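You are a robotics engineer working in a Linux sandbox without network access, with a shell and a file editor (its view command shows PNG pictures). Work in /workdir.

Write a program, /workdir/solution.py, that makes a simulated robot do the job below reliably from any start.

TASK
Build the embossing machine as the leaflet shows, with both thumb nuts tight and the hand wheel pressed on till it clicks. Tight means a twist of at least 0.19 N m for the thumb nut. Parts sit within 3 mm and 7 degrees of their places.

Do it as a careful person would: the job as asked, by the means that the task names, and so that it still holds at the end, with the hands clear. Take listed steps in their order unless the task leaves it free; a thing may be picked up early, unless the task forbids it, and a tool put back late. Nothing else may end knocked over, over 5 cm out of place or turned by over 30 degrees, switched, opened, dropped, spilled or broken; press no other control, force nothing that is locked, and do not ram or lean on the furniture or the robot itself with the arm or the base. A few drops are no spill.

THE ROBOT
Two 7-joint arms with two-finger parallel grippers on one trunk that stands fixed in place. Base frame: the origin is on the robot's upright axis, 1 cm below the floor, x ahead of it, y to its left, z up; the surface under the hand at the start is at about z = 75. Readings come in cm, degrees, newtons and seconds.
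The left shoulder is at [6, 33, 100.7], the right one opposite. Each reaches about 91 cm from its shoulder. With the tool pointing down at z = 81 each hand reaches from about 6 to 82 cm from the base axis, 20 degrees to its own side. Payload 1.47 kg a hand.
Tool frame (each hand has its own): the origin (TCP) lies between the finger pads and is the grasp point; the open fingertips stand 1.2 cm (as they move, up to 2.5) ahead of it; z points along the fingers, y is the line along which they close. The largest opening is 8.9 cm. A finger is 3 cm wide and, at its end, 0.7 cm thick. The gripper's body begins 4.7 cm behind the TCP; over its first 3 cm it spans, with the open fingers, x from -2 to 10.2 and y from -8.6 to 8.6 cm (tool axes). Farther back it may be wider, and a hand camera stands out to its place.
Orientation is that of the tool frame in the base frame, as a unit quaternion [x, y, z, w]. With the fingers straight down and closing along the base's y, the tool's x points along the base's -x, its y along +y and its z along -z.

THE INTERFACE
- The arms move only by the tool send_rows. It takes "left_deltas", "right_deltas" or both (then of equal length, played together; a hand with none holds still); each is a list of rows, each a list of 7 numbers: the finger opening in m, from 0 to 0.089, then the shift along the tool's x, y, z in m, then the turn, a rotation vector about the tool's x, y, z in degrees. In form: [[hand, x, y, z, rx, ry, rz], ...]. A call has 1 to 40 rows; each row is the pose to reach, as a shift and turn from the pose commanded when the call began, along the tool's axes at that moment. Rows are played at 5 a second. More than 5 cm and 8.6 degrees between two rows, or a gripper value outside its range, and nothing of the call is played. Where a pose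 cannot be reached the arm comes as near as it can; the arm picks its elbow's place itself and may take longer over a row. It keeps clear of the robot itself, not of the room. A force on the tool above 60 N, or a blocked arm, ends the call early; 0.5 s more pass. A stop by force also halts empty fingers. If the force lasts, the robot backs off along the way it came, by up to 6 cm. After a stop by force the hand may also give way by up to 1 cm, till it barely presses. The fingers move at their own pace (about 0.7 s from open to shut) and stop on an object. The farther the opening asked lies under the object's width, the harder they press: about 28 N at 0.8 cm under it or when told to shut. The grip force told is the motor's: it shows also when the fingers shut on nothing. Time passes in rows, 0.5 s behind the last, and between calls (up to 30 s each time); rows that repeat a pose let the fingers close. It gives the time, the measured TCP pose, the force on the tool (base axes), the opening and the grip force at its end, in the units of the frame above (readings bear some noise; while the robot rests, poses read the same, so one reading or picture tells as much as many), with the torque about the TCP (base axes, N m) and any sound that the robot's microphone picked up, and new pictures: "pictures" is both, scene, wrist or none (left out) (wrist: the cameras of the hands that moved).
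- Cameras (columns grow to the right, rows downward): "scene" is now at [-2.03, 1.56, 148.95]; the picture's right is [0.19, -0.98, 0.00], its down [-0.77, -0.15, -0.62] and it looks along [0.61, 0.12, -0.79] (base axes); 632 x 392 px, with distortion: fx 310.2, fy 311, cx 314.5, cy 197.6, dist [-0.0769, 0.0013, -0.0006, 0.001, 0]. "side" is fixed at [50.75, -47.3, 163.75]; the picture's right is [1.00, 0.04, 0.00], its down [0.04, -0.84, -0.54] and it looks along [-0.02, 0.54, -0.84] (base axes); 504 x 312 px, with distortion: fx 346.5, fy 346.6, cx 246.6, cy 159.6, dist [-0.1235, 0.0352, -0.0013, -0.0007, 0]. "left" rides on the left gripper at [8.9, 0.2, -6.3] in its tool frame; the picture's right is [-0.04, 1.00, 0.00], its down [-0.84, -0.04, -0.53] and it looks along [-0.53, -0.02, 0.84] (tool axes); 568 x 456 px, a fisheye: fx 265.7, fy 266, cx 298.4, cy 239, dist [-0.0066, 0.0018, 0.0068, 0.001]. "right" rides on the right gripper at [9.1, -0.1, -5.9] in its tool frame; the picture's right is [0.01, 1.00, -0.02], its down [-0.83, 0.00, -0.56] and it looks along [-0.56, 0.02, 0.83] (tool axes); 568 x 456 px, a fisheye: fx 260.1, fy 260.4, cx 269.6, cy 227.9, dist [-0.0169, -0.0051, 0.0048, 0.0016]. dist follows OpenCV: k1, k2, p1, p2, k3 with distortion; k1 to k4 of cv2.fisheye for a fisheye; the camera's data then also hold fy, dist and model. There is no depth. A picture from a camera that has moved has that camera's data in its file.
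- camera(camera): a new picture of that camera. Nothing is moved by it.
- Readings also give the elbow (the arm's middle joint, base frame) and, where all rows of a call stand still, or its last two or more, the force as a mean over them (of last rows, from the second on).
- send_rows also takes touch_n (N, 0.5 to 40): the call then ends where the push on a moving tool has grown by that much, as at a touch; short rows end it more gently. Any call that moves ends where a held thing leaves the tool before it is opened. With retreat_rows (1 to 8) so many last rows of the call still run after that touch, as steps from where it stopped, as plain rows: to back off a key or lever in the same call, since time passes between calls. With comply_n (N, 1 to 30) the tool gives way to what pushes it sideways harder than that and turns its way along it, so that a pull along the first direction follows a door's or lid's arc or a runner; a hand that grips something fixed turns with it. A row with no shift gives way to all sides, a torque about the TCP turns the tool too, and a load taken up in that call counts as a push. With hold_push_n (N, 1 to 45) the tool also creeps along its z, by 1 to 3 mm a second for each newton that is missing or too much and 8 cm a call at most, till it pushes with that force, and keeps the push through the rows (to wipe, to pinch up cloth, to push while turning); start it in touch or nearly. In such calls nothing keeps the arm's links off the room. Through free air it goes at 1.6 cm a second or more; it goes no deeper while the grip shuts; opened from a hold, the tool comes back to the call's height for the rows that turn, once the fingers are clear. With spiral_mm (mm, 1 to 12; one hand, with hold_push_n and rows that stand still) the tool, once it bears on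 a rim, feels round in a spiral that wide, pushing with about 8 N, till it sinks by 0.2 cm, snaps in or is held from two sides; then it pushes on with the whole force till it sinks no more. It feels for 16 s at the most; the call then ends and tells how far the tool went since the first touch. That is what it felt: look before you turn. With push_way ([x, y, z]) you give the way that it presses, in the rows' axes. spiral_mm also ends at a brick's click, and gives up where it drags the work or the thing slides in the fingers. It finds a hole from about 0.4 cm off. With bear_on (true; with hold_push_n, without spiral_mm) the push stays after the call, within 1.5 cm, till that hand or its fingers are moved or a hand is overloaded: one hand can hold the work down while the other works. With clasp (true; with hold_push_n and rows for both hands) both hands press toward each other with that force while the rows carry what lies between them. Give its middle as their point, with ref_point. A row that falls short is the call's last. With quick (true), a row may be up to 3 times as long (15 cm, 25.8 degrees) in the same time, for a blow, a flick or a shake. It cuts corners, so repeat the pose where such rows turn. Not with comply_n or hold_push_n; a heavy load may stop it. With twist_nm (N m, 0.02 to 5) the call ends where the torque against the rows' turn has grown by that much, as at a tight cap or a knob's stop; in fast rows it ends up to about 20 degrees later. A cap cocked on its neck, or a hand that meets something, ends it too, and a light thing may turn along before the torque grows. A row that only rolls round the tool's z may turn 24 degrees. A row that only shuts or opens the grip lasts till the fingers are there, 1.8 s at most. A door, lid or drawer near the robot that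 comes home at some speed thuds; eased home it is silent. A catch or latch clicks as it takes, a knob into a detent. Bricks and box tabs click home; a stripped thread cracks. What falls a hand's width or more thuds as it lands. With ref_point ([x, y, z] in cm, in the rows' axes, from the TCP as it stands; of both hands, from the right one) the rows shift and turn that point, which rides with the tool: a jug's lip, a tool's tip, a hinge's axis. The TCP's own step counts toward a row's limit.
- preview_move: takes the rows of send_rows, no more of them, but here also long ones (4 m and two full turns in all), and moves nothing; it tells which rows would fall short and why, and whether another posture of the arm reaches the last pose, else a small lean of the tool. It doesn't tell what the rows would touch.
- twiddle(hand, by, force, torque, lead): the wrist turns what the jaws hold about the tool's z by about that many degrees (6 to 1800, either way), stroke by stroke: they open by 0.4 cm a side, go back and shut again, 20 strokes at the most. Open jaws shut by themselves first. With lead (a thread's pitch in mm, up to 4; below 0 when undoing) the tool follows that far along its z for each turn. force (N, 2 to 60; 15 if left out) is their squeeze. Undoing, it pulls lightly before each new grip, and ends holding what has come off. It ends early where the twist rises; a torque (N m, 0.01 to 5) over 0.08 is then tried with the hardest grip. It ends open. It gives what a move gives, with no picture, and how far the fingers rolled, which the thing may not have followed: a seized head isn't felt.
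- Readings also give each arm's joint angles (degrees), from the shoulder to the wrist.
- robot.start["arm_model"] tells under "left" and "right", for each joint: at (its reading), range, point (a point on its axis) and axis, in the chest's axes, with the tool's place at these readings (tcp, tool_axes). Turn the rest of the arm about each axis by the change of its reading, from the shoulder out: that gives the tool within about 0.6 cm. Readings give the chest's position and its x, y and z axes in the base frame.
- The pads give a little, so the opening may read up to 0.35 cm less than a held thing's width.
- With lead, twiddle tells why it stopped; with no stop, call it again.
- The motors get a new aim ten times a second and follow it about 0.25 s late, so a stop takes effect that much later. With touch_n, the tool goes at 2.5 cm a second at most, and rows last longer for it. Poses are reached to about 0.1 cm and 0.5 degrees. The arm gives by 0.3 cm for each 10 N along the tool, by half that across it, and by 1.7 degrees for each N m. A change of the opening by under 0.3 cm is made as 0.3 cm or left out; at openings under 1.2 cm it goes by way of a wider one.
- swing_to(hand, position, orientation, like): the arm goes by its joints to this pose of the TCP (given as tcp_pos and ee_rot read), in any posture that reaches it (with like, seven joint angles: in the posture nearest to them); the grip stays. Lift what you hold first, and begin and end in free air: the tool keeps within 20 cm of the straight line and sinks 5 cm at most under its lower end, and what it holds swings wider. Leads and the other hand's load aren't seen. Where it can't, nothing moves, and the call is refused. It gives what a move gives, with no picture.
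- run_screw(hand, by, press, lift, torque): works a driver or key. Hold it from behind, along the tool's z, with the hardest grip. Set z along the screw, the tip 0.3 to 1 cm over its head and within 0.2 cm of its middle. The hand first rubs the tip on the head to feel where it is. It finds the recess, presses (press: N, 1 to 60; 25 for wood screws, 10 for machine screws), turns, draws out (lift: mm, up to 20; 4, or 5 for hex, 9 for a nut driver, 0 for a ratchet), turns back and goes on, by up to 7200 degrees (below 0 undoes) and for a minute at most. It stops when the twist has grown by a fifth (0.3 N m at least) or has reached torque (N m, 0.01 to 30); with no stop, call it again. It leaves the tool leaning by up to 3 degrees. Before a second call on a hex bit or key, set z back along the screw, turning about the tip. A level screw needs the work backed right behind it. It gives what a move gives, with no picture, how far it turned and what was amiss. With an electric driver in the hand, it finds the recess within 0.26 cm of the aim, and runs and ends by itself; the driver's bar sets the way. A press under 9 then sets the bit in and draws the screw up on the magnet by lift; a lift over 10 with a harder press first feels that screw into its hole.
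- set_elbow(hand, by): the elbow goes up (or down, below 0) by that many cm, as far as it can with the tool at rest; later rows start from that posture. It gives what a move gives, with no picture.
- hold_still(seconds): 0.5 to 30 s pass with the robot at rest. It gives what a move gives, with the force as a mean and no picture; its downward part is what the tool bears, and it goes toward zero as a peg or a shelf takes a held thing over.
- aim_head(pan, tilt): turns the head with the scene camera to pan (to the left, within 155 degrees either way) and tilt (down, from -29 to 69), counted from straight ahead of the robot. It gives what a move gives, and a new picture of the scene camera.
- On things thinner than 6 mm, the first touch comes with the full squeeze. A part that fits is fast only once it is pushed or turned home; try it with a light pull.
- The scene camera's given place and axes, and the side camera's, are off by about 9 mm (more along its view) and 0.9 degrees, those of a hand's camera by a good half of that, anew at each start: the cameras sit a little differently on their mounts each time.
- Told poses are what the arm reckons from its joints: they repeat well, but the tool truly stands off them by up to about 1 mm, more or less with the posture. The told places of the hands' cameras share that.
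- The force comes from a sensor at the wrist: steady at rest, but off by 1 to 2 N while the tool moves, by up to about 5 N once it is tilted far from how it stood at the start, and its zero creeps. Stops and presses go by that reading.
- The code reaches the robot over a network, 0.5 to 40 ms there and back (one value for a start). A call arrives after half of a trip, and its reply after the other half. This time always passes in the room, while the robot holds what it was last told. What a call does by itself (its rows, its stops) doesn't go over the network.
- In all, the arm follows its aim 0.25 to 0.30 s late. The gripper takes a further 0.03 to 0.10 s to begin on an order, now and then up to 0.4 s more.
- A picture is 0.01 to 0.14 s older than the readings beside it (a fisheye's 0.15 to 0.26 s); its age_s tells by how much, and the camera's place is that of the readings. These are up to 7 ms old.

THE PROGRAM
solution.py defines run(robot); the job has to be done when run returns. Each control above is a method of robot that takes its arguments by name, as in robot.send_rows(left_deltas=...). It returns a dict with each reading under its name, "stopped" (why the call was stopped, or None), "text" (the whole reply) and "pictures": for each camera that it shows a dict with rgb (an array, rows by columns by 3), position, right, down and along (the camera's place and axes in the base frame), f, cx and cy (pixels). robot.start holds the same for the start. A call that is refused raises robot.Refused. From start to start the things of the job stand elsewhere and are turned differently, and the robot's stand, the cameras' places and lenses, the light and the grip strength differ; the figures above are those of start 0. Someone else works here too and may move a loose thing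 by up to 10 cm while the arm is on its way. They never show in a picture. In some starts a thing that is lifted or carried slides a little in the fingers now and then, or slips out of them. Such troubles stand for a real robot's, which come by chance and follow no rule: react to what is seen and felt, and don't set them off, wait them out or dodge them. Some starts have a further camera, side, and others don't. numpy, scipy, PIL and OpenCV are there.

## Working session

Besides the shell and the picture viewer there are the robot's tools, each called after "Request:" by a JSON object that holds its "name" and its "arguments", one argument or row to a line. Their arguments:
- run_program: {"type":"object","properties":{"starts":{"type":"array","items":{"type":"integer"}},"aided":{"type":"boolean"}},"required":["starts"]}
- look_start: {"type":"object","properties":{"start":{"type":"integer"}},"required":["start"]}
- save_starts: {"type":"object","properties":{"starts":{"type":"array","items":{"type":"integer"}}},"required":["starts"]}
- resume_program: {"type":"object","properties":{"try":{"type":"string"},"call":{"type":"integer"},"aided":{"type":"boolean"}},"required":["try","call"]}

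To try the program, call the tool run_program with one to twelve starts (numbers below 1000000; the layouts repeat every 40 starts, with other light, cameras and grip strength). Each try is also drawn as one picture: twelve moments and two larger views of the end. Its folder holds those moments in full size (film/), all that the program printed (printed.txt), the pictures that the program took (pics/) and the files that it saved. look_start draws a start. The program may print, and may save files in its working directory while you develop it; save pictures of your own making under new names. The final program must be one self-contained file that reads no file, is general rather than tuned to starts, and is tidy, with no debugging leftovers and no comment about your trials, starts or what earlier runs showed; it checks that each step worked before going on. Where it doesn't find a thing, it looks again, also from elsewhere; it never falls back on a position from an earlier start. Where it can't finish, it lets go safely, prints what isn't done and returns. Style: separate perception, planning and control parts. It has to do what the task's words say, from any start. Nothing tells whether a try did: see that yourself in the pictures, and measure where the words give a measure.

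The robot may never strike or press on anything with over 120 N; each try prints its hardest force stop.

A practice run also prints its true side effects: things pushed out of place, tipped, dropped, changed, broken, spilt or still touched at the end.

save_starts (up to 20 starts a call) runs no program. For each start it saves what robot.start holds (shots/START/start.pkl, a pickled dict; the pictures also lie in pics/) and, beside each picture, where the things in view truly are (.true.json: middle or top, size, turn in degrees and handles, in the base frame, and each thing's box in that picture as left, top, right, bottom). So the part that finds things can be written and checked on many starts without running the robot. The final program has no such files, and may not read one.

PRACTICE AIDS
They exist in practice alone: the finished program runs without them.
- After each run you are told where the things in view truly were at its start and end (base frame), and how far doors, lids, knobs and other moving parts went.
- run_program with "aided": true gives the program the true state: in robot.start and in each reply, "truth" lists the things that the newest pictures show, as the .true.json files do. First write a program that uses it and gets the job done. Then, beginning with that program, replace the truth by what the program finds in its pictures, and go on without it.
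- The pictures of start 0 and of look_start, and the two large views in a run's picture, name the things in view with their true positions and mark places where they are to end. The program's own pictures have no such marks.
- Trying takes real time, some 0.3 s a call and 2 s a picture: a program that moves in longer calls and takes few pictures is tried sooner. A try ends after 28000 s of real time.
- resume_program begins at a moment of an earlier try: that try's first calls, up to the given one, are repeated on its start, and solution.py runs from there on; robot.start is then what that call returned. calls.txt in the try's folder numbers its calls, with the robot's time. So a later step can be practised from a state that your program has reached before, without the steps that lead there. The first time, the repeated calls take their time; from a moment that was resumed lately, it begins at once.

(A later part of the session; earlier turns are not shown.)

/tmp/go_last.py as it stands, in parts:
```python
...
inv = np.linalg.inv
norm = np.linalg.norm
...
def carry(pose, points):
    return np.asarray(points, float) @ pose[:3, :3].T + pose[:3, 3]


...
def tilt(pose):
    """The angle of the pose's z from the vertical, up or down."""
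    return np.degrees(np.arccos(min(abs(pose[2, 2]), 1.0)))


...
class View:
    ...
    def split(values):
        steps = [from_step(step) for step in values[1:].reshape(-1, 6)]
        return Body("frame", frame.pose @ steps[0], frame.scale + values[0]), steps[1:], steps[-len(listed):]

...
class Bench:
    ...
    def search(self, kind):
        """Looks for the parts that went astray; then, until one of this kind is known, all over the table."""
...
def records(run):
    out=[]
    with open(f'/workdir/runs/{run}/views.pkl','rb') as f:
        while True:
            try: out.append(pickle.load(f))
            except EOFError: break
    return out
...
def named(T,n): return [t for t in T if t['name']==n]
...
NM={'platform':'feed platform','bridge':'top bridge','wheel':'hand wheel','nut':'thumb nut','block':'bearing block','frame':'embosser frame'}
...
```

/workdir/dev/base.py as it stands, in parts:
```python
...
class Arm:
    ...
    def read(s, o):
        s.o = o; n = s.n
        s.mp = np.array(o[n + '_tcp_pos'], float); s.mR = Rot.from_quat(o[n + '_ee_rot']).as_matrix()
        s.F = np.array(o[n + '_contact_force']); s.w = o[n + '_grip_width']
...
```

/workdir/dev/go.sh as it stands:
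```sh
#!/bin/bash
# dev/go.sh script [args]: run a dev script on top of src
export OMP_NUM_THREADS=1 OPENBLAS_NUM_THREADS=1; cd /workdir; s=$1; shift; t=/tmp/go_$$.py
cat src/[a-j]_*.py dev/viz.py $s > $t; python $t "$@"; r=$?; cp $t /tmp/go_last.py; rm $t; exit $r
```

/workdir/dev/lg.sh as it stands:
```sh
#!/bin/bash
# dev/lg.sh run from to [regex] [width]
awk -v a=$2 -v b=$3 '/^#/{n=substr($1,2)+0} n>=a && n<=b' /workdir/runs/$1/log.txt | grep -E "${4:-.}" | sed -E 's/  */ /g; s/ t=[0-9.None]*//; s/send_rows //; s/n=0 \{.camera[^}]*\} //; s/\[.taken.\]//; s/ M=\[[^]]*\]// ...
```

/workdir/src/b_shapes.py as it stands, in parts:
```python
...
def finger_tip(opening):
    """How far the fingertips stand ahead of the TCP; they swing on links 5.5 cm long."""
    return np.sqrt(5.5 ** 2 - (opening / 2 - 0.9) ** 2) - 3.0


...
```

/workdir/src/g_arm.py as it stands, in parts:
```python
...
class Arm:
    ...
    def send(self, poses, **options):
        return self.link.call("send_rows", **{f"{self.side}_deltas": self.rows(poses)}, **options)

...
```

Request:
{"name": "run_program", "arguments": {
  "starts": [14,3,4,7,12,13,17,21,22,23],
  "aided": true
}}

```text
start 14: the program ran to its end; ended at 1429 s after 699 calls; force stops 0; side effects: none; picture: runs/026_start14/film.png
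truly, at the start (base frame, cm): long roller middle [49.0, 49.4, 77.0], turned 1.0 degrees; short roller middle [55.3, 50.2, 77.0], turned 1.0 degrees; top bridge middle [65.6, 52.3, 76.9], turned -125.0 degrees; bearing block middle [64.5, -6.6, 75.9], turned 57.0 degrees; bearing block middle [55.4, 3.3, 75.0], turned 16.0 degrees; bearing block middle [68.3, -9.7, 75.9], turned 102.0 degrees; bearing block middle [66.9, -12.8, 75.9], turned 0.0 degrees; feed platform middle [71.1, 3.1, 76.9], turned 99.0 degrees; feed platform middle [77.8, -2.7, 76.9], turned -127.0 degrees; thumb nut middle [70.0, -4.6, 75.7], turned -176.0 degrees; thumb nut middle [73.0, -8.2, 75.7], turned 134.0 degrees; hand wheel middle [64.2, 0.3, 78.1], turned 118.0 degrees; fittings board middle [69.6, -2.8, 76.9], turned -62.0 degrees; embosser frame middle [65.0, 22.3, 80.1], turned -52.0 degrees; roller board middle [56.4, 50.0, 75.5], turned -89.0 degrees
truly, at the end (base frame, cm): long roller middle [55.9, 14.8, 78.8], turned -50.0 degrees; short roller middle [56.4, 15.3, 81.6], turned -51.0 degrees; top bridge middle [56.1, 15.0, 85.3], turned 39.0 degrees; bearing block middle [52.5, 12.1, 80.2], turned -141.0 degrees; bearing block middle [52.5, 12.1, 83.1], turned -141.0 degrees; bearing block middle [60.0, 18.2, 83.1], turned 40.0 degrees; bearing block middle [60.1, 18.2, 80.2], turned 40.0 degrees; feed platform middle [59.4, 11.1, 78.1], turned -141.0 degrees; feed platform middle [52.9, 19.1, 78.1], turned -141.0 degrees; thumb nut middle [53.2, 10.5, 85.4], turned 14.0 degrees; thumb nut middle [59.2, 19.7, 85.4], turned -63.0 degrees; hand wheel middle [49.8, 9.8, 78.8], turned -50.0 degrees
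The machine is built.

start 3: the program ran to its end; ended at 1734 s after 801 calls; force stops 0; side effects: none; picture: runs/026_start3/film.png
truly, at the start (base frame, cm): long roller middle [57.2, 30.5, 77.2], turned -176.0 degrees; short roller middle [64.1, 31.8, 77.2], turned -176.0 degrees; top bridge middle [71.3, 30.7, 77.2], turned -89.0 degrees; bearing block middle [59.2, -12.1, 76.0], turned -14.0 degrees; bearing block middle [60.8, -19.4, 76.0], turned 62.0 degrees; bearing block middle [62.0, -25.8, 76.0], turned -121.0 degrees; bearing block middle [56.3, -28.9, 76.0], turned -123.0 degrees; feed platform middle [75.6, -16.8, 77.1], turned 170.0 degrees; feed platform middle [79.0, -27.9, 77.1], turned -65.0 degrees; thumb nut middle [70.1, -25.0, 75.7], turned 144.0 degrees; thumb nut middle [65.5, -30.9, 75.7], turned 176.0 degrees; hand wheel middle [65.5, -15.9, 78.5], turned 81.0 degrees; fittings board middle [68.3, -22.4, 77.1], turned -99.0 degrees; roller board middle [65.1, 31.5, 75.5], turned -86.0 degrees; embosser frame middle [73.3, 7.0, 80.7], turned -104.0 degrees
truly, at the end (base frame, cm): long roller middle [64.9, -0.2, 79.3], turned -28.0 degrees; short roller middle [65.2, 0.5, 82.4], turned 152.0 degrees; top bridge middle [65.1, 0.2, 86.6], turned 62.0 degrees; bearing block middle [67.7, 5.2, 80.8], turned 62.0 degrees; bearing block middle [67.7, 5.1, 84.0], turned 62.0 degrees; bearing block middle [62.6, -4.5, 84.0], turned -118.0 degrees; bearing block middle [62.5, -4.6, 80.8], turned -118.0 degrees; feed platform middle [70.3, -2.5, 78.4], turned 62.0 degrees; feed platform middle [59.9, 2.9, 78.4], turned -118.0 degrees; thumb nut middle [66.1, 6.3, 86.7], turned 0.0 degrees; thumb nut middle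 [64.0, -5.8, 86.7], turned 83.0 degrees; hand wheel middle [60.7, -8.0, 79.3], turned 149.0 degrees
thumb nut at the gear end: the nut is not where it was
front feed platform: the front feed platform does not go in
The machine is built.

start 4: the program ran to its end; ended at 1459 s after 693 calls; force stops 0; side effects: none; picture: runs/026_start4/film.png
truly, at the start (base frame, cm): long roller middle [51.7, 30.6, 77.5], turned 177.0 degrees; short roller middle [58.5, 31.0, 77.5], turned 177.0 degrees; top bridge middle [67.0, 31.3, 77.4], turned -109.0 degrees; bearing block middle [47.9, -17.0, 76.3], turned 64.0 degrees; bearing block middle [60.4, -23.2, 76.3], turned 26.0 degrees; bearing block middle [52.3, -31.8, 76.3], turned -157.0 degrees; bearing block middle [59.3, -28.7, 76.3], turned 174.0 degrees; feed platform middle [61.8, -14.8, 77.1], turned 114.0 degrees; feed platform middle [67.9, -26.6, 77.4], turned -38.0 degrees; thumb nut middle [55.3, -25.8, 76.1], turned 175.0 degrees; thumb nut middle [56.5, -32.0, 76.1], turned -175.0 degrees; hand wheel middle [52.9, -20.0, 78.7], turned 100.0 degrees; fittings board middle [57.5, -24.9, 77.4], turned -80.0 degrees; embosser frame middle [56.6, 3.5, 80.8], turned -43.0 degrees; roller board middle [59.4, 30.7, 75.9], turned -93.0 degrees
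truly, at the end (base frame, cm): long roller middle [57.0, 3.0, 79.5], turned -133.0 degrees; short roller middle [56.5, 3.6, 82.5], turned -133.0 degrees; top bridge middle [56.7, 3.3, 86.4], turned -44.0 degrees; bearing block middle [52.8, 7.0, 84.0], turned 137.0 degrees; bearing block middle [52.8, 7.0, 81.0], turned 137.0 degrees; bearing block middle [60.4, -0.1, 84.0], turned -44.0 degrees; bearing block middle [60.5, -0.2, 81.0], turned -44.0 degrees; feed platform middle [53.0, -0.7, 78.6], turned 137.0 degrees; feed platform middle [60.5, 7.4, 78.6], turned 137.0 degrees; thumb nut middle [62.0, 0.8, 86.5], turned -130.0 degrees; thumb nut middle [51.4, 5.9, 86.5], turned -70.0 degrees; hand wheel middle [63.2, -2.7, 79.5], turned 158.0 degrees
lower bearing block at the wheel end: the part has shifted too far in the fingers
upper bearing block at the wheel end: the fingers missed the block
upper bearing block at the wheel end: the fingers missed the block
upper bearing block at the wheel end: the fingers missed the block
upper bearing block at the wheel end: the fingers missed the block
upper bearing block at the wheel end: the fingers missed the block
upper bearing block at the wheel end: the fingers missed the block
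upper bearing block at the wheel end: the fingers missed the block
The machine is built.

start 7: the program ran to its end; ended at 633 s after 243 calls; force stops 0; side effects: none; picture: runs/026_start7/film.png
truly, at the start (base frame, cm): long roller middle [50.3, 41.3, 75.6], turned -30.0 degrees; short roller middle [56.1, 38.8, 75.6], turned -30.0 degrees; top bridge middle [58.1, 30.0, 75.1], turned 55.0 degrees; bearing block middle [48.8, -6.1, 74.0], turned -21.0 degrees; bearing block middle [58.6, -7.9, 74.5], turned 78.0 degrees; bearing block middle [52.9, -22.1, 74.5], turned -88.0 degrees; bearing block middle [58.0, -15.8, 74.5], turned 96.0 degrees; feed platform middle [62.8, -11.1, 75.5], turned -56.0 degrees; feed platform middle [69.1, -23.4, 75.2], turned 64.0 degrees; thumb nut middle [60.5, -21.6, 74.3], turned -18.0 degrees; thumb nut middle [56.7, -25.5, 74.3], turned 58.0 degrees; hand wheel middle [53.1, -12.1, 76.7], turned 109.0 degrees; embosser frame middle [54.4, 13.7, 78.6], turned -118.0 degrees; roller board middle [56.9, 38.0, 74.1], turned -120.0 degrees; fittings board middle [58.0, -16.0, 75.5], turned -71.0 degrees
truly, at the end (base frame, cm): long roller middle [52.3, 11.5, 77.4], turned -28.0 degrees; short roller middle [52.7, 12.1, 80.2], turned 152.0 degrees; top bridge middle [58.0, 30.0, 75.1], turned 55.0 degrees; bearing block middle [54.9, 16.3, 78.8], turned 62.0 degrees; bearing block middle [58.6, -7.9, 74.5], turned 78.0 degrees; bearing block middle [52.0, -16.0, 74.5], turned -87.0 degrees; bearing block middle [50.3, 7.7, 78.8], turned -119.0 degrees; feed platform middle [62.8, -11.1, 75.5], turned -56.0 degrees; feed platform middle [69.1, -23.4, 75.2], turned 64.0 degrees; thumb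 nut middle [60.5, -21.6, 74.3], turned -18.0 degrees; thumb nut middle [56.7, -25.5, 74.3], turned 58.0 degrees; hand wheel middle [53.1, -12.1, 76.7], turned 109.0 degrees
upper bearing block at the gear end: the block is not where it was
upper bearing block at the gear end: the fingers missed the block
upper bearing block at the gear end: the fingers missed the block
upper bearing block at the gear end: the fingers missed the block
upper bearing block at the gear end: the fingers missed the block
upper bearing block at the gear end: the fingers missed the block
upper bearing block at the gear end: the fingers missed the block
upper bearing block at the gear end: the fingers missed the block
Not done: upper bearing block at the gear end, upper bearing block at the wheel end, top bridge, thumb nut at the gear end, thumb nut at the wheel end, rear feed platform, front feed platform, hand wheel

start 12: the program ran to its end; ended at 1504 s after 710 calls; force stops 0; side effects: none; picture: runs/026_start12/film.png
truly, at the start (base frame, cm): long roller middle [48.7, 33.2, 77.1], turned 6.0 degrees; short roller middle [55.1, 33.2, 77.0], turned -150.0 degrees; top bridge middle [61.6, 34.5, 77.1], turned 93.0 degrees; bearing block middle [50.7, -7.0, 75.5], turned 114.0 degrees; bearing block middle [64.2, -7.7, 76.1], turned -123.0 degrees; bearing block middle [59.2, -18.8, 76.1], turned -125.0 degrees; bearing block middle [69.0, -22.2, 76.1], turned 122.0 degrees; feed platform middle [70.6, -10.1, 77.0], turned 126.0 degrees; feed platform middle [77.8, -21.4, 77.0], turned -148.0 degrees; thumb nut middle [63.1, -19.3, 75.9], turned 11.0 degrees; thumb nut middle [61.9, -24.7, 75.9], turned 38.0 degrees; hand wheel middle [64.3, -12.1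, 78.2], turned 101.0 degrees; roller board middle [55.8, 34.5, 75.7], turned -84.0 degrees; embosser frame middle [67.4, 10.1, 80.2], turned -99.0 degrees; fittings board middle [68.7, -16.5, 77.0], turned -77.0 degrees
truly, at the end (base frame, cm): long roller middle [57.2, 6.2, 78.9], turned -21.0 degrees; short roller middle [57.5, 6.8, 81.7], turned 159.0 degrees; top bridge middle [57.4, 6.5, 85.3], turned -111.0 degrees; bearing block middle [55.7, 2.2, 83.1], turned -112.0 degrees; bearing block middle [59.1, 11.2, 83.1], turned 69.0 degrees; bearing block middle [55.6, 2.2, 80.3], turned -110.0 degrees; bearing block middle [59.1, 11.2, 80.3], turned 69.0 degrees; feed platform middle [62.1, 4.8, 78.2], turned -111.0 degrees; feed platform middle [52.6, 8.4, 78.2], turned 69.0 degrees; thumb nut middle [57.0, 1.3, 85.4], turned 14.0 degrees; thumb nut middle [57.7, 11.9, 85.4], turned 141.0 degrees; hand wheel middle [54.5, -1.0, 78.9], turned -19.0 degrees; roller board middle [55.8, 34.2, 75.7], turned -83.0 degrees
upper bearing block at the wheel end: the block is not where it was
thumb nut at the gear end: the nut is not where it was
The machine is built.

start 13: the program ran to its end; ended at 1271 s after 570 calls; force stops 0; side effects: none; picture: runs/026_start13/film.png
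truly, at the start (base frame, cm): long roller middle [61.7, 10.8, 77.4], turned -165.0 degrees; short roller middle [67.9, 13.3, 77.4], turned -165.0 degrees; top bridge middle [76.9, 15.3, 77.4], turned -53.0 degrees; bearing block middle [48.4, -30.1, 76.3], turned -107.0 degrees; bearing block middle [48.1, -36.9, 76.3], turned -160.0 degrees; bearing block middle [46.4, -43.1, 76.3], turned 172.0 degrees; bearing block middle [58.7, -42.5, 76.3], turned 34.0 degrees; feed platform middle [63.4, -34.8, 77.3], turned -56.0 degrees; feed platform middle [64.1, -46.3, 77.3], turned 85.0 degrees; thumb nut middle [53.7, -44.5, 76.0], turned -112.0 degrees; thumb nut middle [48.0, -46.9, 76.0], turned 120.0 degrees; hand wheel middle [54.3, -34.3, 78.6], turned 83.0 degrees; fittings board middle [57.2, -40.3, 77.3], turned -97.0 degrees; roller board middle [68.8, 13.3, 75.8], turned -75.0 degrees; embosser frame middle [71.8, -16.0, 80.7], turned -40.0 degrees
truly, at the end (base frame, cm): long roller middle [57.2, -13.6, 79.3], turned -130.0 degrees; short roller middle [56.7, -13.1, 82.3], turned -130.0 degrees; top bridge middle [56.9, -13.3, 86.2], turned -40.0 degrees; bearing block middle [60.8, -16.6, 80.8], turned -40.0 degrees; bearing block middle [52.9, -9.9, 83.8], turned 140.0 degrees; bearing block middle [60.8, -16.6, 83.8], turned -40.0 degrees; bearing block middle [52.9, -9.9, 80.8], turned 140.0 degrees; feed platform middle [60.4, -9.1, 78.5], turned 140.0 degrees; feed platform middle [53.4, -17.5, 78.5], turned -40.0 degrees; thumb nut middle [62.2, -15.5, 86.3], turned -50.0 degrees; thumb nut middle [51.6, -11.1, 86.3], turned 2.0 degrees; hand wheel middle [63.6, -18.9, 79.3], turned 50.0 degrees; fittings board middle [57.3, -40.2, 77.3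], turned -97.0 degrees
lower bearing block at the gear end: the part has shifted too far in the fingers
The machine is built.

start 17: the program ran to its end; ended at 1379 s after 649 calls; force stops 0; side effects: none; picture: runs/026_start17/film.png
truly, at the start (base frame, cm): long roller middle [67.2, 17.3, 77.7], turned 161.0 degrees; short roller middle [74.1, 15.8, 77.7], turned 161.0 degrees; top bridge middle [81.2, 7.5, 77.5], turned -123.0 degrees; bearing block middle [57.8, -23.1, 76.5], turned 54.0 degrees; bearing block middle [56.9, -29.8, 76.5], turned 136.0 degrees; bearing block middle [52.1, -33.9, 76.5], turned 93.0 degrees; bearing block middle [50.4, -38.3, 76.5], turned 41.0 degrees; feed platform middle [70.1, -34.6, 77.6], turned -148.0 degrees; feed platform middle [68.3, -45.8, 77.6], turned 107.0 degrees; thumb nut middle [56.0, -37.4, 76.3], turned 97.0 degrees; thumb nut middle [57.8, -43.7, 76.3], turned -11.0 degrees; hand wheel middle [62.3, -29.2, 79.0], turned 64.0 degrees; fittings board middle [63.0, -36.2, 77.6], turned -116.0 degrees
truly, at the end (base frame, cm): long roller middle [62.3, -7.1, 79.8], turned 151.0 degrees; short roller middle [62.7, -6.5, 82.9], turned 152.0 degrees; top bridge middle [62.5, -6.8, 87.0], turned -119.0 degrees; bearing block middle [60.0, -11.5, 81.3], turned -119.0 degrees; bearing block middle [60.0, -11.4, 84.5], turned -117.0 degrees; bearing block middle [65.2, -1.9, 84.5], turned 62.0 degrees; bearing block middle [65.2, -1.9, 81.3], turned 63.0 degrees; feed platform middle [67.6, -9.5, 78.9], turned -119.0 degrees; feed platform middle [57.5, -4.0, 78.9], turned 62.0 degrees; thumb nut middle [61.4, -12.7, 87.1], turned 102.0 degrees; thumb nut middle [63.7, -0.8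, 87.1], turned -175.0 degrees; hand wheel middle [58.1, -14.9, 79.8], turned 151.0 degrees
top bridge: the left arm did not arrive: stopped in row 7 (left hand): the held thing left the tool; the commanded pose is now the measured one
The machine is built.

start 21: the program ran to its end; ended at 1142 s after 525 calls; force stops 0; side effects: none; picture: runs/026_start21/film.png
truly, at the start (base frame, cm): long roller middle [65.0, 24.5, 76.2], turned 159.0 degrees; short roller middle [71.3, 22.9, 76.2], turned 159.0 degrees; top bridge middle [77.5, 13.3, 75.8], turned 16.0 degrees; bearing block middle [52.7, -24.7, 74.5], turned 85.0 degrees; bearing block middle [56.7, -23.3, 75.1], turned -84.0 degrees; bearing block middle [56.3, -28.3, 75.1], turned 93.0 degrees; bearing block middle [55.7, -33.6, 75.1], turned -108.0 degrees; feed platform middle [72.1, -23.4, 76.2], turned 120.0 degrees; feed platform middle [65.0, -35.9, 76.2], turned -108.0 degrees; thumb nut middle [61.5, -29.7, 74.9], turned -147.0 degrees; thumb nut middle [59.4, -35.9, 74.9], turned 78.0 degrees; hand wheel middle [63.1, -23.4, 77.4], turned 77.0 degrees; fittings board middle [65.2, -29.6, 76.2], turned -103.0 degrees; embosser frame middle [63.8, 2.1, 79.4], turned -127.0 degrees
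truly, at the end (base frame, cm): long roller middle [61.5, -0.8, 78.1], turned 143.0 degrees; short roller middle [61.9, -0.3, 81.1], turned 143.0 degrees; top bridge middle [61.7, -0.4, 84.9], turned -127.0 degrees; bearing block middle [58.7, -4.5, 82.5], turned -128.0 degrees; bearing block middle [58.8, -4.4, 79.6], turned -127.0 degrees; bearing block middle [64.8, 3.6, 79.6], turned 53.0 degrees; bearing block middle [64.8, 3.6, 82.5], turned 52.0 degrees; feed platform middle [66.1, -3.7, 77.4], turned -127.0 degrees; feed platform middle [57.5, 2.7, 77.4], turned 53.0 degrees; thumb nut middle [59.9, -5.8, 85.0], turned -174.0 degrees; thumb nut middle [63.6, 4.9, 85.0], turned -36.0 degrees; hand wheel middle [56.6, -7.3, 78.1], turned -37.0 degrees
The machine is built.

start 22: the program ran to its end; ended at 1925 s after 748 calls; force stops 0; side effects: none; picture: runs/026_start22/film.png
truly, at the start (base frame, cm): long roller middle [57.7, 30.0, 75.9], turned -7.0 degrees; short roller middle [63.8, 30.0, 75.9], turned -7.0 degrees; top bridge middle [72.0, 26.4, 75.8], turned 78.0 degrees; bearing block middle [53.4, -25.0, 74.3], turned 179.0 degrees; bearing block middle [58.2, -15.6, 74.8], turned -22.0 degrees; bearing block middle [58.7, -25.3, 74.8], turned -116.0 degrees; bearing block middle [66.8, -32.3, 74.8], turned 53.0 degrees; feed platform middle [72.2, -18.6, 75.8], turned -123.0 degrees; feed platform middle [72.1, -30.3, 75.8], turned 115.0 degrees; thumb nut middle [64.9, -28.4, 74.6], turned -107.0 degrees; thumb nut middle [56.2, -32.1, 74.6], turned 134.0 degrees; hand wheel middle [63.8, -19.2, 77.0], turned 82.0 degrees; embosser frame middle [69.3, 9.5, 78.8], turned -108.0 degrees; fittings board middle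 [66.6, -24.7, 75.8], turned -96.0 degrees; roller board middle [64.8, 29.6, 74.4], turned -97.0 degrees
truly, at the end (base frame, cm): long roller middle [59.2, 3.0, 77.6], turned -18.0 degrees; short roller middle [59.4, 3.6, 80.4], turned -18.0 degrees; top bridge middle [72.0, 26.4, 75.8], turned 78.0 degrees; bearing block middle [60.8, 8.0, 81.7], turned 72.0 degrees; bearing block middle [57.9, -1.1, 79.0], turned -109.0 degrees; bearing block middle [60.8, 8.0, 79.0], turned 72.0 degrees; bearing block middle [45.4, -24.5, 74.3], turned 88.0 degrees; feed platform middle [66.3, -33.5, 75.5], turned -146.0 degrees; feed platform middle [71.5, -38.6, 75.2], turned 148.0 degrees; thumb nut middle [65.7, -39.0, 74.0], turned 109.0 degrees; thumb nut middle [58.0, -38.2, 74.0], turned -54.0 degrees; hand wheel middle [58.1, -34.1, 74.8], turned 50.0 degrees
lower bearing block at the wheel end: the right arm did not arrive: stopped in row 4 (right hand): the held thing left the tool; the commanded pose is now the measured one
upper bearing block at the gear end: the block is not where it was
upper bearing block at the gear end: the right arm did not arrive: stopped in row 5 (right hand): the held thing left the tool; the commanded pose is now the measured one
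upper bearing block at the gear end: the block is not where it was
upper bearing block at the gear end: the part has shifted too far in the fingers
upper bearing block at the wheel end: the right arm did not arrive: stopped in row 7 (right hand): the held thing left the tool; the commanded pose is now the measured one
upper bearing block at the wheel end: the block is not where it was
upper bearing block at the wheel end: the block is not where it was
upper bearing block at the wheel end: the block is not where it was
upper bearing block at the wheel end: the block is not where it was
upper bearing block at the wheel end: the block is not where it was
upper bearing block at the wheel end: the block is not where it was
upper bearing block at the wheel end: the right arm did not arrive: stopped in row 10 (right hand): the held thing left the tool; the commanded pose is now the measured one
Not done: upper bearing block at the wheel end, top bridge, thumb nut at the gear end, thumb nut at the wheel end, rear feed platform, front feed platform, hand wheel

start 23: the program ran to its end; ended at 2254 s after 1151 calls; force stops 0; side effects: none; picture: runs/026_start23/film.png
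truly, at the start (base frame, cm): long roller middle [67.2, 24.2, 77.8], turned 179.0 degrees; short roller middle [74.3, 25.0, 77.8], turned 179.0 degrees; top bridge middle [82.0, 26.7, 77.7], turned -107.0 degrees; bearing block middle [61.4, -18.5, 76.6], turned 78.0 degrees; bearing block middle [69.8, -25.1, 76.6], turned 7.0 degrees; bearing block middle [58.4, -31.3, 76.6], turned 50.0 degrees; bearing block middle [56.1, -34.8, 76.6], turned 150.0 degrees; feed platform middle [76.7, -23.8, 77.7], turned 77.0 degrees; feed platform middle [75.7, -32.6, 77.7], turned 174.0 degrees; thumb nut middle [65.6, -28.6, 76.3], turned 6.0 degrees; thumb nut middle [61.4, -36.2, 76.3], turned -26.0 degrees; hand wheel middle [66.3, -20.8, 79.1], turned 80.0 degrees; fittings board middle [69.0, -27.3, 77.7], turned -100.0 degrees; embosser frame middle [70.3, -0.2, 81.3], turned -118.0 degrees; roller board middle [75.2, 24.7, 76.1], turned -91.0 degrees
truly, at the end (base frame, cm): long roller middle [65.1, -1.9, 79.8], turned 156.0 degrees; short roller middle [65.5, -1.2, 83.0], turned 156.0 degrees; top bridge middle [65.4, -1.4, 87.2], turned -114.0 degrees; bearing block middle [67.6, 3.6, 81.4], turned 66.0 degrees; bearing block middle [63.1, -6.4, 81.4], turned -114.0 degrees; bearing block middle [67.6, 3.6, 84.6], turned 66.0 degrees; bearing block middle [63.1, -6.3, 84.6], turned -114.0 degrees; feed platform middle [60.0, 1.0, 79.0], turned -114.0 degrees; feed platform middle [70.6, -3.8, 79.0], turned -114.0 degrees; thumb nut middle [66.0, 4.7, 87.3], turned -19.0 degrees; thumb nut middle [64.7, -7.5, 87.3], turned 113.0 degrees; hand wheel middle [61.5, -10.0, 79.8], turned 155.0 degrees
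lower bearing block at the gear end: the block is not where it was
lower bearing block at the gear end: the right arm did not arrive: stopped in row 8 (right hand): the held thing left the tool; the commanded pose is now the measured one
upper bearing block at the wheel end: the fingers met something on their way to the block
upper bearing block at the wheel end: the fingers met something on their way to the block
thumb nut at the wheel end: the nut does not tighten
The machine is built.
```

```bash
cd /workdir; for s in 7 4; do n=$(grep -B3 -m1 "TROUBLE the fingers missed" runs/026_start$s/log.txt | grep -o '^#[0-9]*' | tail -1 | tr -d '#'); echo "== $s $n"; grep ">> found block" runs/026_start$s/log.txt | cut -c1-200; dev/lg.sh 026_start$s $((n-13)) $n . 150 | sed 's/ q=.*//'; done
```

```text
== 7 166
>> found block [(0.55, 0, [48.8, -6.2, 74.0]), (0.53, 0, [52.8, -22.1, 74.6]), (0.41, 0, [58.0, -15.8, 74.6]), (0.4, 0, [58.7, -8.0, 74.6])]
>> found block [(0.5, 0, [52.1, -16.0, 74.6])]
#153 swing_to right n=0 p=[54.6, -24.04, 85.66] F=[-0.2, 0.5, 0.2] w=8.89/0.1
#154 camera right view 44 
>> found block [(0.5, 0, [52.1, -16.0, 74.6])]
#155 right n=9 p=[48.81, -13.29, 83.1] F=[-0.28, 0.25, 0.22] w=8.89/0.0
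#156 camera right view 45 
#157 right n=25 p=[51.97, -16.91, 81.53] F=[0.0, 0.43, -0.03] w=8.89/0.1
#158 swing_to right n=0 p=[51.95, -16.91, 81.56] F=[-0.5, 0.1, 0.4] w=8.89/0.2
#159 camera right view 46 
>> sight block 0.63 0.71 [-0.24 -0.02 -0.13 0.14 6.84 -4.23] e [0.06 0.09 0.08] yaw 1.0 tilt 0
#160 right n=9 p=[52.07, -16.8, 80.14] F=[-0.19, -0.1, 0.05] w=2.29/0.1
#161 camera right view 47 
>> sight block 0.49 0.72 [ 0.15 -0.01 0.15 0.25 -6.83 -2.39] e [ 0.01 0.08 -0.06] yaw 3.4 tilt 0
#162 right n=13 {'touch_n': 4.0} p=[52.0, -16.23, 77.15] F=[-0.3, 0.06, 0.43] w=2.29/0.2
#163 right n=4 {'touch_n': 4.0} p=[52.04, -16.22, 76.94] F=[-0.54, 0.2, 0.2] w=2.29/0.1
#164 right n=2 p=[52.07, -16.34, 76.95] F=[-0.36, 0.17, 0.41] w=1.72/28.2
#165 right n=2 p=[52.03, -16.33, 76.91] F=[-0.19, -0.05, 0.69] w=2.31/0.1
#166 right n=6 p=[52.08, -16.31, 80.43] F=[-0.3, -0.1, 0.3] w=2.31/0.1
>> TROUBLE the fingers missed the block
>> ===== upper bearing block at the gear end call 166 cpu 87
== 4 205
>> found block [(0.7, 0, [52.2, -31.9, 76.3]), (0.62, 0, [47.9, -17.0, 76.3]), (0.59, 0, [60.3, -23.3, 76.3]), (0.56, 0, [59.2, -28.7, 76.3])]
#192 right n=6 p=[55.13, 4.83, 89.37] F=[-0.2, 0.0, 0.1] w=2.68/0.1
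#193 camera right view 51 
>> frame 0.79 [0. 0.03 0.03 0. 0. 0.04] e [-0.03 -0.01 -0.05] yaw -0.3 tilt 0
>> sits 0.58 [-0.07 -0.01 -0.02] [0.19 0.01 0.28] e [-0.04 0.13 -0.08] yaw 0.7 tilt 0
>> ===== upper bearing block at the wheel end call 193 cpu 57
#194 right n=30 p=[54.46, -35.53, 85.02] F=[0.07, -0.03, 0.12] w=8.88/0.0
#195 camera right view 52 
#196 right n=25 p=[51.44, -31.9, 83.35] F=[-0.03, -0.06, 0.06] w=8.88/0.0
#197 swing_to right n=0 p=[51.43, -31.91, 83.4] F=[0.0, 0.0, 0.1] w=8.88/0.0
#198 camera right view 53 
>> sight block 0.62 0.55 [-0.05 -0.08 0. 0. 0. 3.22] e [ 0.03 0.03 -0.01] yaw -1.1 tilt 0
#199 right n=9 p=[51.93, -31.88, 81.77] F=[0.31, 0.01, 0.13] w=2.35/0.2
#200 camera right view 54 
>> sight block 0.69 0.87 [-0. 0.01 0. 0. 0. -0.62] e [ 0.02 0.04 -0.01] yaw -0.5 tilt 0
#201 right n=12 {'touch_n': 4.0} p=[52.0, -31.98, 78.68] F=[-0.08, -0.01, 0.23] w=2.35/0.2
#202 right n=5 {'touch_n': 4.0} p=[52.0, -31.91, 78.32] F=[0.07, -0.01, 0.33] w=2.35/0.1
#203 right n=2 p=[52.0, -31.91, 78.32] F=[0.07, 0.05, 0.42] w=1.84/27.8
#204 right n=2 p=[52.0, -31.91, 78.32] F=[0.07, 0.02, 0.34] w=2.35/0.0
#205 right n=6 p=[52.06, -31.94, 81.86] F=[-0.1, 0.1, 0.2] w=2.35/0.2
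>> TROUBLE the fingers missed the block
>> ===== upper bearing block at the wheel end call 205 cpu 59
```

View /workdir/runs/026_start22/film.png

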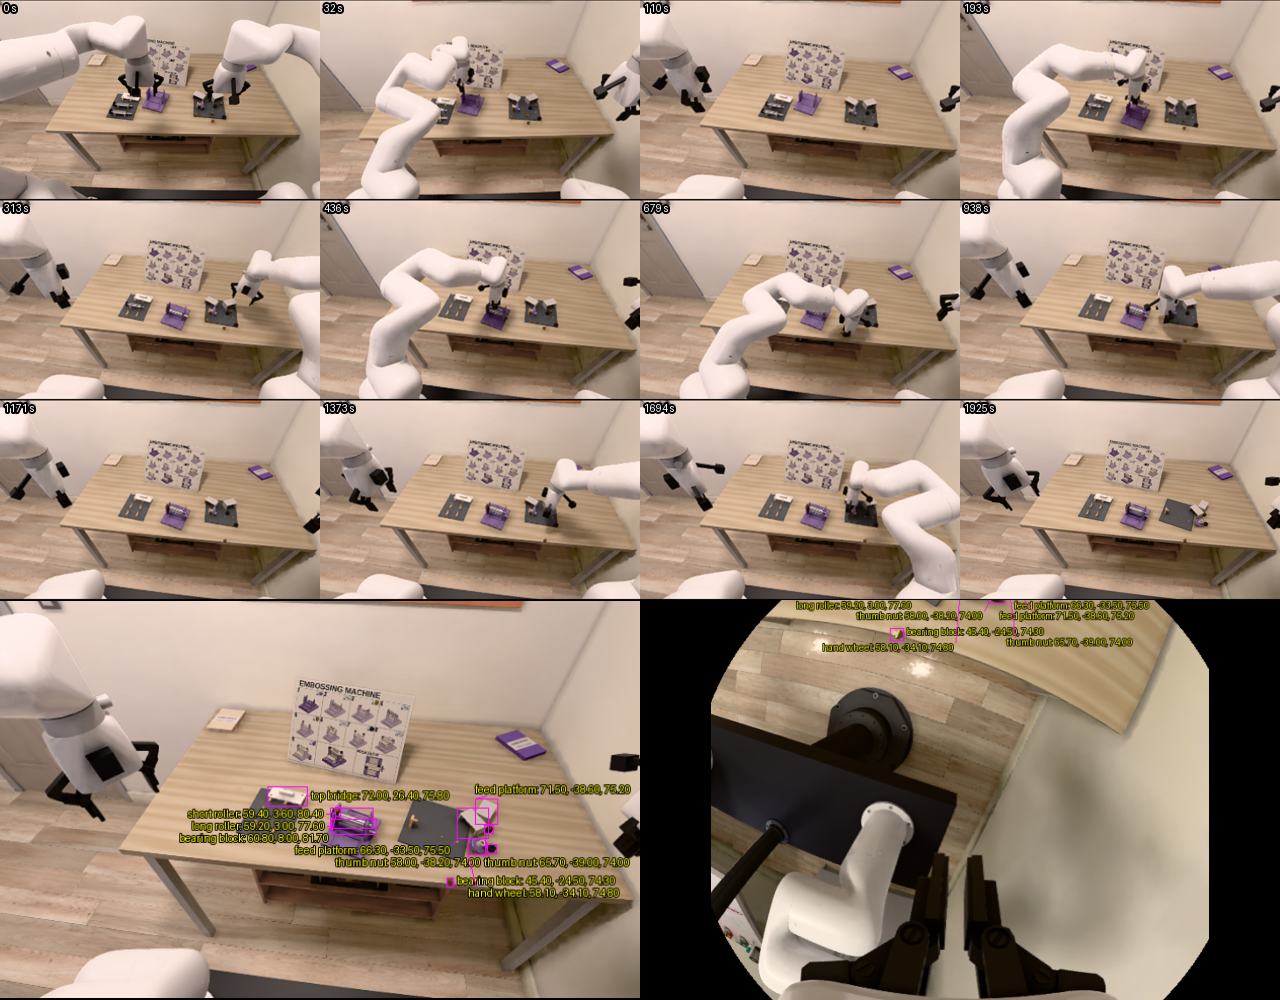

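```bash
cd /workdir && grep -E ">> (found block|sight block|TROUBLE|load|tight)|left the tool" runs/026_start22/log.txt | sed -E 's/  */ /g; s/ t=[0-9.None]*//; s/send_rows //; s/ M=\[[^]]*\]//; s/ q=\[[^]]*\]//; s/true-est/e/; s/; the commanded.*//' | grep -v "TROUBLE the right" | tail -n +7 | cut -c1-135
```

```text
>> load 0.66 [0. 0. 0. 0. 0. 0.] e [-0.14 -0.11 0.12] yaw 1.2 tilt 1
>> sight block 0.63 0.71 [ 0.05 -0.08 0. 0. 0. 3.7 ] e [-0.15 0.01 0.13] yaw -4.9 tilt 0
>> sight block 0.58 0.78 [-0.01 -0.02 0. 0. 0. -0.47] e [-0.16 -0.01 0.13] yaw -4.4 tilt 0
#108 right n=40 {} p=[65.96, -34.02, 86.75] F=[-0.3, 0.2, 0.0] w=0.67/0.1 ['stopped in row 4 (right hand): the held thing left the tool
>> found block [(0.47, 78, [66.7, -31.2, 74.5])]
>> sight block 0.67 0.61 [ 0.06 0. 0. 0. 0. -1. ] e [-0.03 -0.04 0.13] yaw 0.3 tilt 0
>> sight block 0.69 0.79 [ 0.01 -0.01 0. 0. 0. 0.45] e [-0.05 -0.05 0.13] yaw -0.2 tilt 0
>> load 0.75 [0. 0. 0. 0. 0. 0.] e [-0.05 -0.13 0.13] yaw -0.9 tilt 0
>> load 0.71 [0. 0. 0. 0. 0. 0.] e [-0.05 -0.09 0.14] yaw -0.9 tilt 0
>> load 0.52 [-0.08 0.02 0.05 0. -0.01 -0.04] e [ 0.07 -0.07 0.02] yaw -1.7 tilt 90
>> load 0.49 [ 0.01 0.02 0. 0. 0.01 -0.05] e [-0.02 -0.1 0.06] yaw -0.7 tilt 90
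>> sight block 0.68 0.71 [-0.09 0.05 0. 0. 0. 4.34] e [-0.17 -0.03 0.19] yaw -1.4 tilt 0
>> sight block 0.4 0.0 [ 0.01 0.01 0. 0. 0. -0.27] e [-5.55 -4.2 0.19] yaw -2.1 tilt 0
>> TROUBLE the block is not where it was
>> found block [(0.66, 0, [51.2, -18.6, 74.1])]
>> sight block 0.73 0.63 [ 0.01 0.11 0. 0. 0. -0.38] e [-0.07 -0.12 0.19] yaw -0.9 tilt 0
>> sight block 0.74 0.81 [0. 0. 0. 0. 0. 0.24] e [-0.08 -0.12 0.19] yaw -1.1 tilt 0
#193 right n=32 {} p=[53.48, -18.7, 86.35] F=[0.3, 0.5, 0.1] w=0.75/0.0 ['stopped in row 5 (right hand): the held thing left the tool
>> found block [(0.56, 90, [46.7, -18.6, 73.9])]
>> sight block 0.54 0.32 [-0. 0.01 0.01 -3.21 0.07 -0.7 ] e [-0.13 -0.17 0. ] yaw 29.1 tilt 90
>> sight block 0.53 0.49 [-0.01 0.03 0.04 0.8 -0.02 0.17] e [-0.15 -0.13 0. ] yaw 30.0 tilt 90
>> load 0.38 [-0. 0. 0. 0. -0. 0.] e [-0.16 -0.12 -0.1 ] yaw 1.9 tilt 90
>> sight block 0.2 0.23 [ 0.3 -0. 0. 0. 0. -5.98] e [ 0.25 0.01 -0.11] yaw 8.3 tilt 90
>> TROUBLE the block is not where it was
>> found block [(0.59, 90, [52.1, -18.0, 73.9])]
>> sight block 0.71 0.68 [ 0. -0.05 -0.02 -2.41 0. -0. ] e [-0.09 -0.02 0.13] yaw -26.8 tilt 90
>> sight block 0.58 0.6 [ 0. 0.02 0.01 -0.2 -0. -0. ] e [-0.07 -0.01 0.13] yaw -26.6 tilt 90
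>> load 0.68 [ 0.09 -0. -0.28 -0. -5.39 0. ] e [0.11 0.01 0.22] yaw -0.8 tilt 165
>> sight block 0.57 0.78 [-0.16 -0.02 0. -0. 0. -1.54] e [-0.03 -0.02 0.19] yaw 1.4 tilt 180
>> sight block 0.62 0.77 [ 0.07 0.02 -0. 0. -0. 1.62] e [0.03 0.02 0.19] yaw -0.2 tilt 180
>> load 0.63 [-0.17 0.02 -0.12 0.01 8.16 0.01] e [-0.08 0.03 0.27] yaw 0.2 tilt 180
>> load 0.72 [ 0.09 -0. 0.27 0. -3.13 -0. ] e [0.06 0.03 0.02] yaw 0.2 tilt 172
>> TROUBLE the part has shifted too far in the fingers
>> load 0.57 [ 0. -0. 0. -0. -0. -0.] e [0.03 0.07 0.04] yaw -0.1 tilt 175
>> sight block 0.75 0.78 [ 0. 0.01 0. 0. 0. -1.16] e [ 0.07 -0.01 0.19] yaw 1.1 tilt 180
>> sight block 0.7 0.64 [ 0.01 -0.03 -0. -0. -0. 1.37] e [ 0.04 -0.02 0.19] yaw -0.3 tilt 180
>> load 0.53 [0. 0. 0. 0. 0. 0.] e [-0.01 -0.02 0.16] yaw 0.2 tilt 180
>> load 0.59 [0. 0. 0. 0. 0. 0.] e [-0. -0.02 0.15] yaw 0.2 tilt 180
>> sight block 0.53 0.74 [ 0.04 0.02 -0.03 2.23 -4.66 -0. ] e [-0.14 -0.12 0.08] yaw 2.3 tilt 90
>> sight block 0.54 0.69 [ 0. 0. -0.01 -0.35 0.72 -0. ] e [-0.12 -0.11 0.08] yaw 1.5 tilt 90
>> load 0.74 [ 0. 0. 0. 0. 0. -0.] e [-0.11 -0.07 0.1 ] yaw 29.4 tilt 89
>> sight block 0.71 0.61 [-0. 0.07 -0.01 0.8 -0. 0. ] e [-0.06 -0.09 0.13] yaw -19.0 tilt 90
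>> sight block 0.59 0.32 [-0. 0.01 -0.01 0.55 0. -0. ] e [-0.06 -0.1 0.13] yaw -18.4 tilt 90
>> load 0.71 [0. 0. 0. 0. 0. 0.] e [-0.02 0. 0.06] yaw 0.2 tilt 165
>> sight block 0.7 0.73 [ 0.03 -0.02 0. 0. -0. -0.98] e [-0.09 -0.12 0.19] yaw 0.8 tilt 180
>> sight block 0.7 0.56 [ 0. 0.01 0. -0. 0. 0.03] e [-0.09 -0.13 0.19] yaw 0.8 tilt 180
#353 right n=17 {} p=[53.88, -13.2, 87.86] F=[0.1, 0.3, 0.4] w=0.75/0.0 ['heard: thud', 'stopped in row 7 (right hand): the held thing 
>> found block [(0.44, 90, [64.2, -17.1, 74.5])]
>> sight block 0.14 0.28 [ 0.92 0.44 0.16 6.2 -12.94 -0. ] e [-13.7 -11.58 4.52] yaw 43.1 tilt 0
>> TROUBLE the block is not where it was
>> found block [(0.24, 0, [64.5, -17.1, 74.7])]
>> found block [(0.25, 0, [64.4, -16.9, 74.7])]
>> found block [(0.16, 90, [60.0, -13.4, 73.9])]
>> found block [(0.21, 0, [64.0, -17.0, 74.7])]
>> found block [(0.35, 0, [64.3, -16.9, 74.7])]
>> sight block 0.14 0.0 [ 0.02 -0.05 0. 0. 0. -7.61] e [-13.03 -11.09 4.33] yaw -13.6 tilt 0
>> TROUBLE the block is not where it was
>> found block [(0.19, 0, [63.5, -16.9, 74.7])]
>> found block [(0.22, 90, [64.2, -16.8, 74.4])]
>> found block [(0.26, 90, [64.1, -17.0, 74.4])]
>> found block [(0.2, 0, [64.1, -17.7, 74.7])]
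>> found block [(0.18, 0, [68.5, -35.4, 74.1])]
>> found block [(0.06, 0, [61.6, -4.7, 74.1])]
>> found block [(0.34, 90, [64.2, -17.3, 74.4])]
>> sight block 0.11 0.0 [ 0. -0.14 0.06 0.25 0. 0. ] e [-13.41 -10.83 4.56] yaw -13.0 tilt 0
>> TROUBLE the block is not where it was
>> found block [(0.21, 0, [72.4, -15.9, 74.7])]
>> found block [(0.22, 90, [64.0, -16.8, 74.4])]
>> found block [(0.22, 90, [63.7, -17.2, 74.5])]
>> found block [(0.27, 90, [63.9, -17.0, 74.4])]
>> found block [(0.22, 0, [70.8, -34.7, 74.7])]
>> found block [(0.06, 0, [58.6, -3.4, 75.6])]
>> found block [(0.11, 90, [56.0, -30.7, 74.5])]
>> found block [(0.25, 90, [64.9, -17.9, 74.4])]
>> found block [(0.38, 0, [63.7, -16.7, 74.7])]
>> sight block 0.18 0.0 [0.03 0.23 0. 0. 0. 4.56] e [-13.09 -10.65 4.33] yaw -3.6 tilt 0
>> TROUBLE the block is not where it was
>> found block [(0.36, 90, [64.2, -17.2, 74.4])]
>> sight block 0.18 0.35 [ 0. -0.1 -0.09 -2.84 0. -0. ] e [-13.45 -11.01 4.56] yaw -12.7 tilt 0
>> TROUBLE the block is not where it was
>> found block [(0.25, 0, [72.3, -15.9, 74.7])]
>> found block [(0.31, 0, [64.2, -17.1, 74.7])]
>> found block [(0.29, 0, [64.4, -16.9, 74.7])]
>> found block [(0.33, 90, [63.7, -17.2, 74.5])]
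>> found block [(0.22, 90, [67.2, -35.5, 73.9])]
>> found block [(0.14, 0, [60.0, -3.6, 75.6])]
>> found block [(0.3, 90, [63.7, -17.2, 74.4])]
>> found block [(0.17, 0, [64.1, -16.8, 74.7])]
>> found block [(0.33, 90, [64.0, -17.2, 74.5])]
>> sight block 0.13 0.0 [ 0.67 0.32 0.21 9.03 -18.85 -0. ] e [-13.33 -10.38 4.52] yaw 5.2 tilt 0
>> TROUBLE the block is not where it was
>> found block [(0.24, 90, [63.7, -17.3, 74.5])]
>> found block [(0.28, 0, [64.2, -17.1, 74.7])]
>> found block [(0.31, 90, [64.8, -17.6, 74.4])]
>> found block [(0.27, 0, [64.2, -16.7, 74.7])]
>> found block [(0.21, 0, [72.0, -35.8, 74.1])]
>> found block [(0.13, 0, [60.3, 10.4, 74.1])]
>> found block [(0.21, 90, [64.0, -16.5, 74.5])]
>> found block [(0.45, 90, [64.2, -16.9, 74.4])]
>> sight block 0.5 0.67 [ 0. -0.04 -0.03 4.64 -0. -0. ] e [-13.17 -10.92 4.56] yaw -12.8 tilt 0
>> sight block 0.54 0.64 [ 0. 0.15 -0.01 -5.06 0. 0. ] e [-12.95 -10.86 4.56] yaw -17.9 tilt 0
#747 right n=39 {} p=[63.6, -15.16, 83.29] F=[0.5, 0.3, 0.0] w=0.87/0.1 ['stopped in row 10 (right hand): the held thing left the tool
```

```bash
cd /workdir && cat > dev/grips.py <<'E'
# true place of picked parts in the tool's axes, and what followed
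import re
kind=sys.argv[1]
for d in sorted(sum((glob.glob(f'runs/{p}*') for p in sys.argv[2:]),[])):
    L=open(d+'/log.txt').read().split('\n'); R=records(d[5:]); out=[]
    for i,l in enumerate(L):
        if "'touch_n': 12.0" in l and f'sight {kind}' in L[i-4]:
            v=int(re.search(r'view (\d+)',L[i-5])[1]); tool=R[v]['tool'].copy(); tool[:3,3]=eval(re.search(r'p=(\[.*?\])',L[i-1])[1])
            T=min(named(R[v]['truth'],NM[kind]),key=lambda t:norm(t['centre']-tool[:3,3]),default=None)
            if not T: continue
            c=carry(inv(tool),T['centre']); s=R[v]['state']['frame'][2]
            w=[float(re.search(r'w=([\d.]+)',L[k])[1]) for k in (i-1,i)]
            ev=''
            for m in L[i:i+16]:
                if 'left the tool' in m: ev='SLIP'; break
                if '=====' in m or 'sight' in m: break
                if m.startswith('>> load') and 'tilt' in m: ev+=' '+m.split('tilt ')[1]
            out.append(f"x{abs(c[0]):.2f} z{finger_tip(w[0])-c[2]:.2f} l{tilt(tool):.0f} w{w[0]/s:.2f}{ev}")
    print(d[5:].replace('_start','.'),' | '.join(out))
E
dev/go.sh dev/grips.py block 020 025 026 | cut -c1-330; dev/go.sh dev/grips.py bridge 020 025 026 | tr '\n' ';' | cut -c1-1500
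```

```text
020.16 
020.18 
020.19 
020.6 
020.8 
020.9 
025.1 x1.73 z0.21 l3 w1.78 1 0 | x1.83 z0.19 l3 w1.78 2 1 | x0.01 z0.59 l3 w1.36 0 | x1.76 z0.19 l3 w1.78 0 0 | x1.80 z0.15 l3 w1.78 0 0 0
025.14 x1.72 z0.05 l3 w1.79 0 0 | x1.71 z0.19 l3 w1.82 0 0 | x1.77 z-0.48 l13 w1.79 1 | x1.50 z0.50 l60 w1.82 20 | x1.70 z0.13 l3 w1.79 0 0
025.15 x1.85 z0.01 l3 w1.79 1 0 | x0.27 z0.03 l0 w1.79 6 | x1.81 z0.05 l2 w1.79 0 1 | x0.86 z0.45 l4 w1.79 0 | x1.78 z-0.01 l3 w1.79 0 0 2 | x0.01 z0.40 l0 w1.36 1 | x1.68 z0.01 l3 w1.79 1 0
025.26 x1.89 z0.13 l3 w1.81 0 0 | x1.84 z0.09 l3 w1.81 0 0 | x1.79 z0.31 l3 w1.81 1 1 | x1.63 z0.17 l4 w1.81 2 2
026.12 x1.80 z0.19 l3 w1.78 1 1 | x1.63 z0.15 l3 w1.81 0 0 | x1.82 z0.17 l3 w1.78 0 0 | x1.76 z0.08 l3 w1.81 0 0 4
026.13 x1.73 z0.23 l3 w1.80 0 0 | x1.69 z0.24 l3 w1.80 0 0 | x1.79 z0.23 l3 w1.80 0 0 | x1.84 z0.22 l3 w1.80 0 1 | x1.86 z0.23 l3 w1.80 0 0
026.14 x1.78 z-0.02 l3 w1.80 0 0 | x1.65 z0.05 l3 w1.80 0 0 | x1.84 z-0.06 l3 w1.83 0 0 | x0.17 z-0.54 l17 w1.83 175 | x1.83 z0.22 l3 w1.80 179 180
026.17 x1.72 z0.33 l3 w1.82 0 0 | x1.70 z0.30 l5 w1.79 1 0 | x1.89 z0.26 l3 w1.82 0 0 | x0.03 z0.54 l0 w1.33 1 | x1.89 z0.41 l3 w1.82 0 3
026.21 x1.76 z0.14 l3 w1.82 1 0 | x1.69 z0.17 l3 w1.82 0 0 3 | x1.80 z0.17 l3 w1.82 0 0 | x0.08 z0.48 l0 w1.36 0 | x1.82 z0.09 l3 w1.82 1 1
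026.22 x1.67 z0.21 l3 w1.79 1 1 | x1.85 z0.21 l3 w1.82SLIP | x1.70 z0.19 l3 w1.79 0 0 | x1.85 z0.29 l3 w1.79SLIP | x0.75 z-0.50 l18 w1.95 90 | x1.35 z0.01 l60 w1.02 165 | x1.75 z0.29 l3 w1.79 180 172 | x1.72 z0.26 l3 w1.79 180 180 | x0.89 z-0.21 l49 w1.95 89 | x1.40 z0.06 l60 w1.79 165 | x1.63 z0.26 l3 w1.79SLIP | x14.97 z4.98 l
026.23 x1.78 z0.16 l8 w1.80SLIP | x0.08 z0.66 l0 w1.37 2 | x1.74 z0.33 l3 w1.80 1 2 | x0.09 z0.39 l2 w1.37 0 | x1.76 z0.29 l3 w1.80 0 0 | x0.43 z0.66 l3 w1.80 1 | x1.77 z0.23 l3 w1.80 1 1 | x1.05 z-0.52 l58 w1.04 180 | x1.74 z0.32 l3 w1.80 179 178
026.3 x1.77 z0.18 l3 w1.81 0 1 | x1.77 z0.18 l3 w1.81 0 1 | x1.77 z0.22 l3 w1.81 1 0 | x1.83 z0.18 l3 w1.81 0 0
026.4 x1.75 z0.08 l3 w1.78 0 1 | x1.74 z0.11 l3 w1.78 0 0 | x1.79 z0.10 l3 w1.82 0 0 | x1.71 z-0.24 l13 w1.82 2 2 | x0.06 z0.43 l0 w1.40 0 | x1.76 z0.19 l3 w1.82 0 4
026.7 x1.63 z0.12 l3 w1.81 0 1 | x1.70 z-0.02 l3 w1.81 0 2
020.16 ;020.18 ;020.19 ;020.6 ;020.8 ;020.9 ;025.1 x0.15 z0.34 l16 w1.42 0 0;025.14 ;025.15 x0.33 z-0.24 l30 w1.41SLIP | x0.34 z-0.24 l30 w1.41 0 0;025.26 x0.58 z-0.09 l44 w5.60 5 | x0.32 z0.04 l30 w1.40 0 1;026.12 x0.19 z0.33 l1 w1.40 1 1;026.13 x0.07 z0.33 l10 w1.41 1 1;026.14 x0.05 z0.28 l12 w1.40 0 1;026.17 x0.30 z0.23 l22 w5.62SLIP | x0.27 z0.27 l20 w5.62 1 1;026.21 x0.17 z0.38 l16 w1.40 1 1;026.22 ;026.23 x0.31 z0.17 l12 w5.62 0 1;026.3 x0.02 z0.21 l0 w1.42 0 1;026.4 x0.04 z0.21 l1 w1.40 1 3 0;026.7 ;
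```

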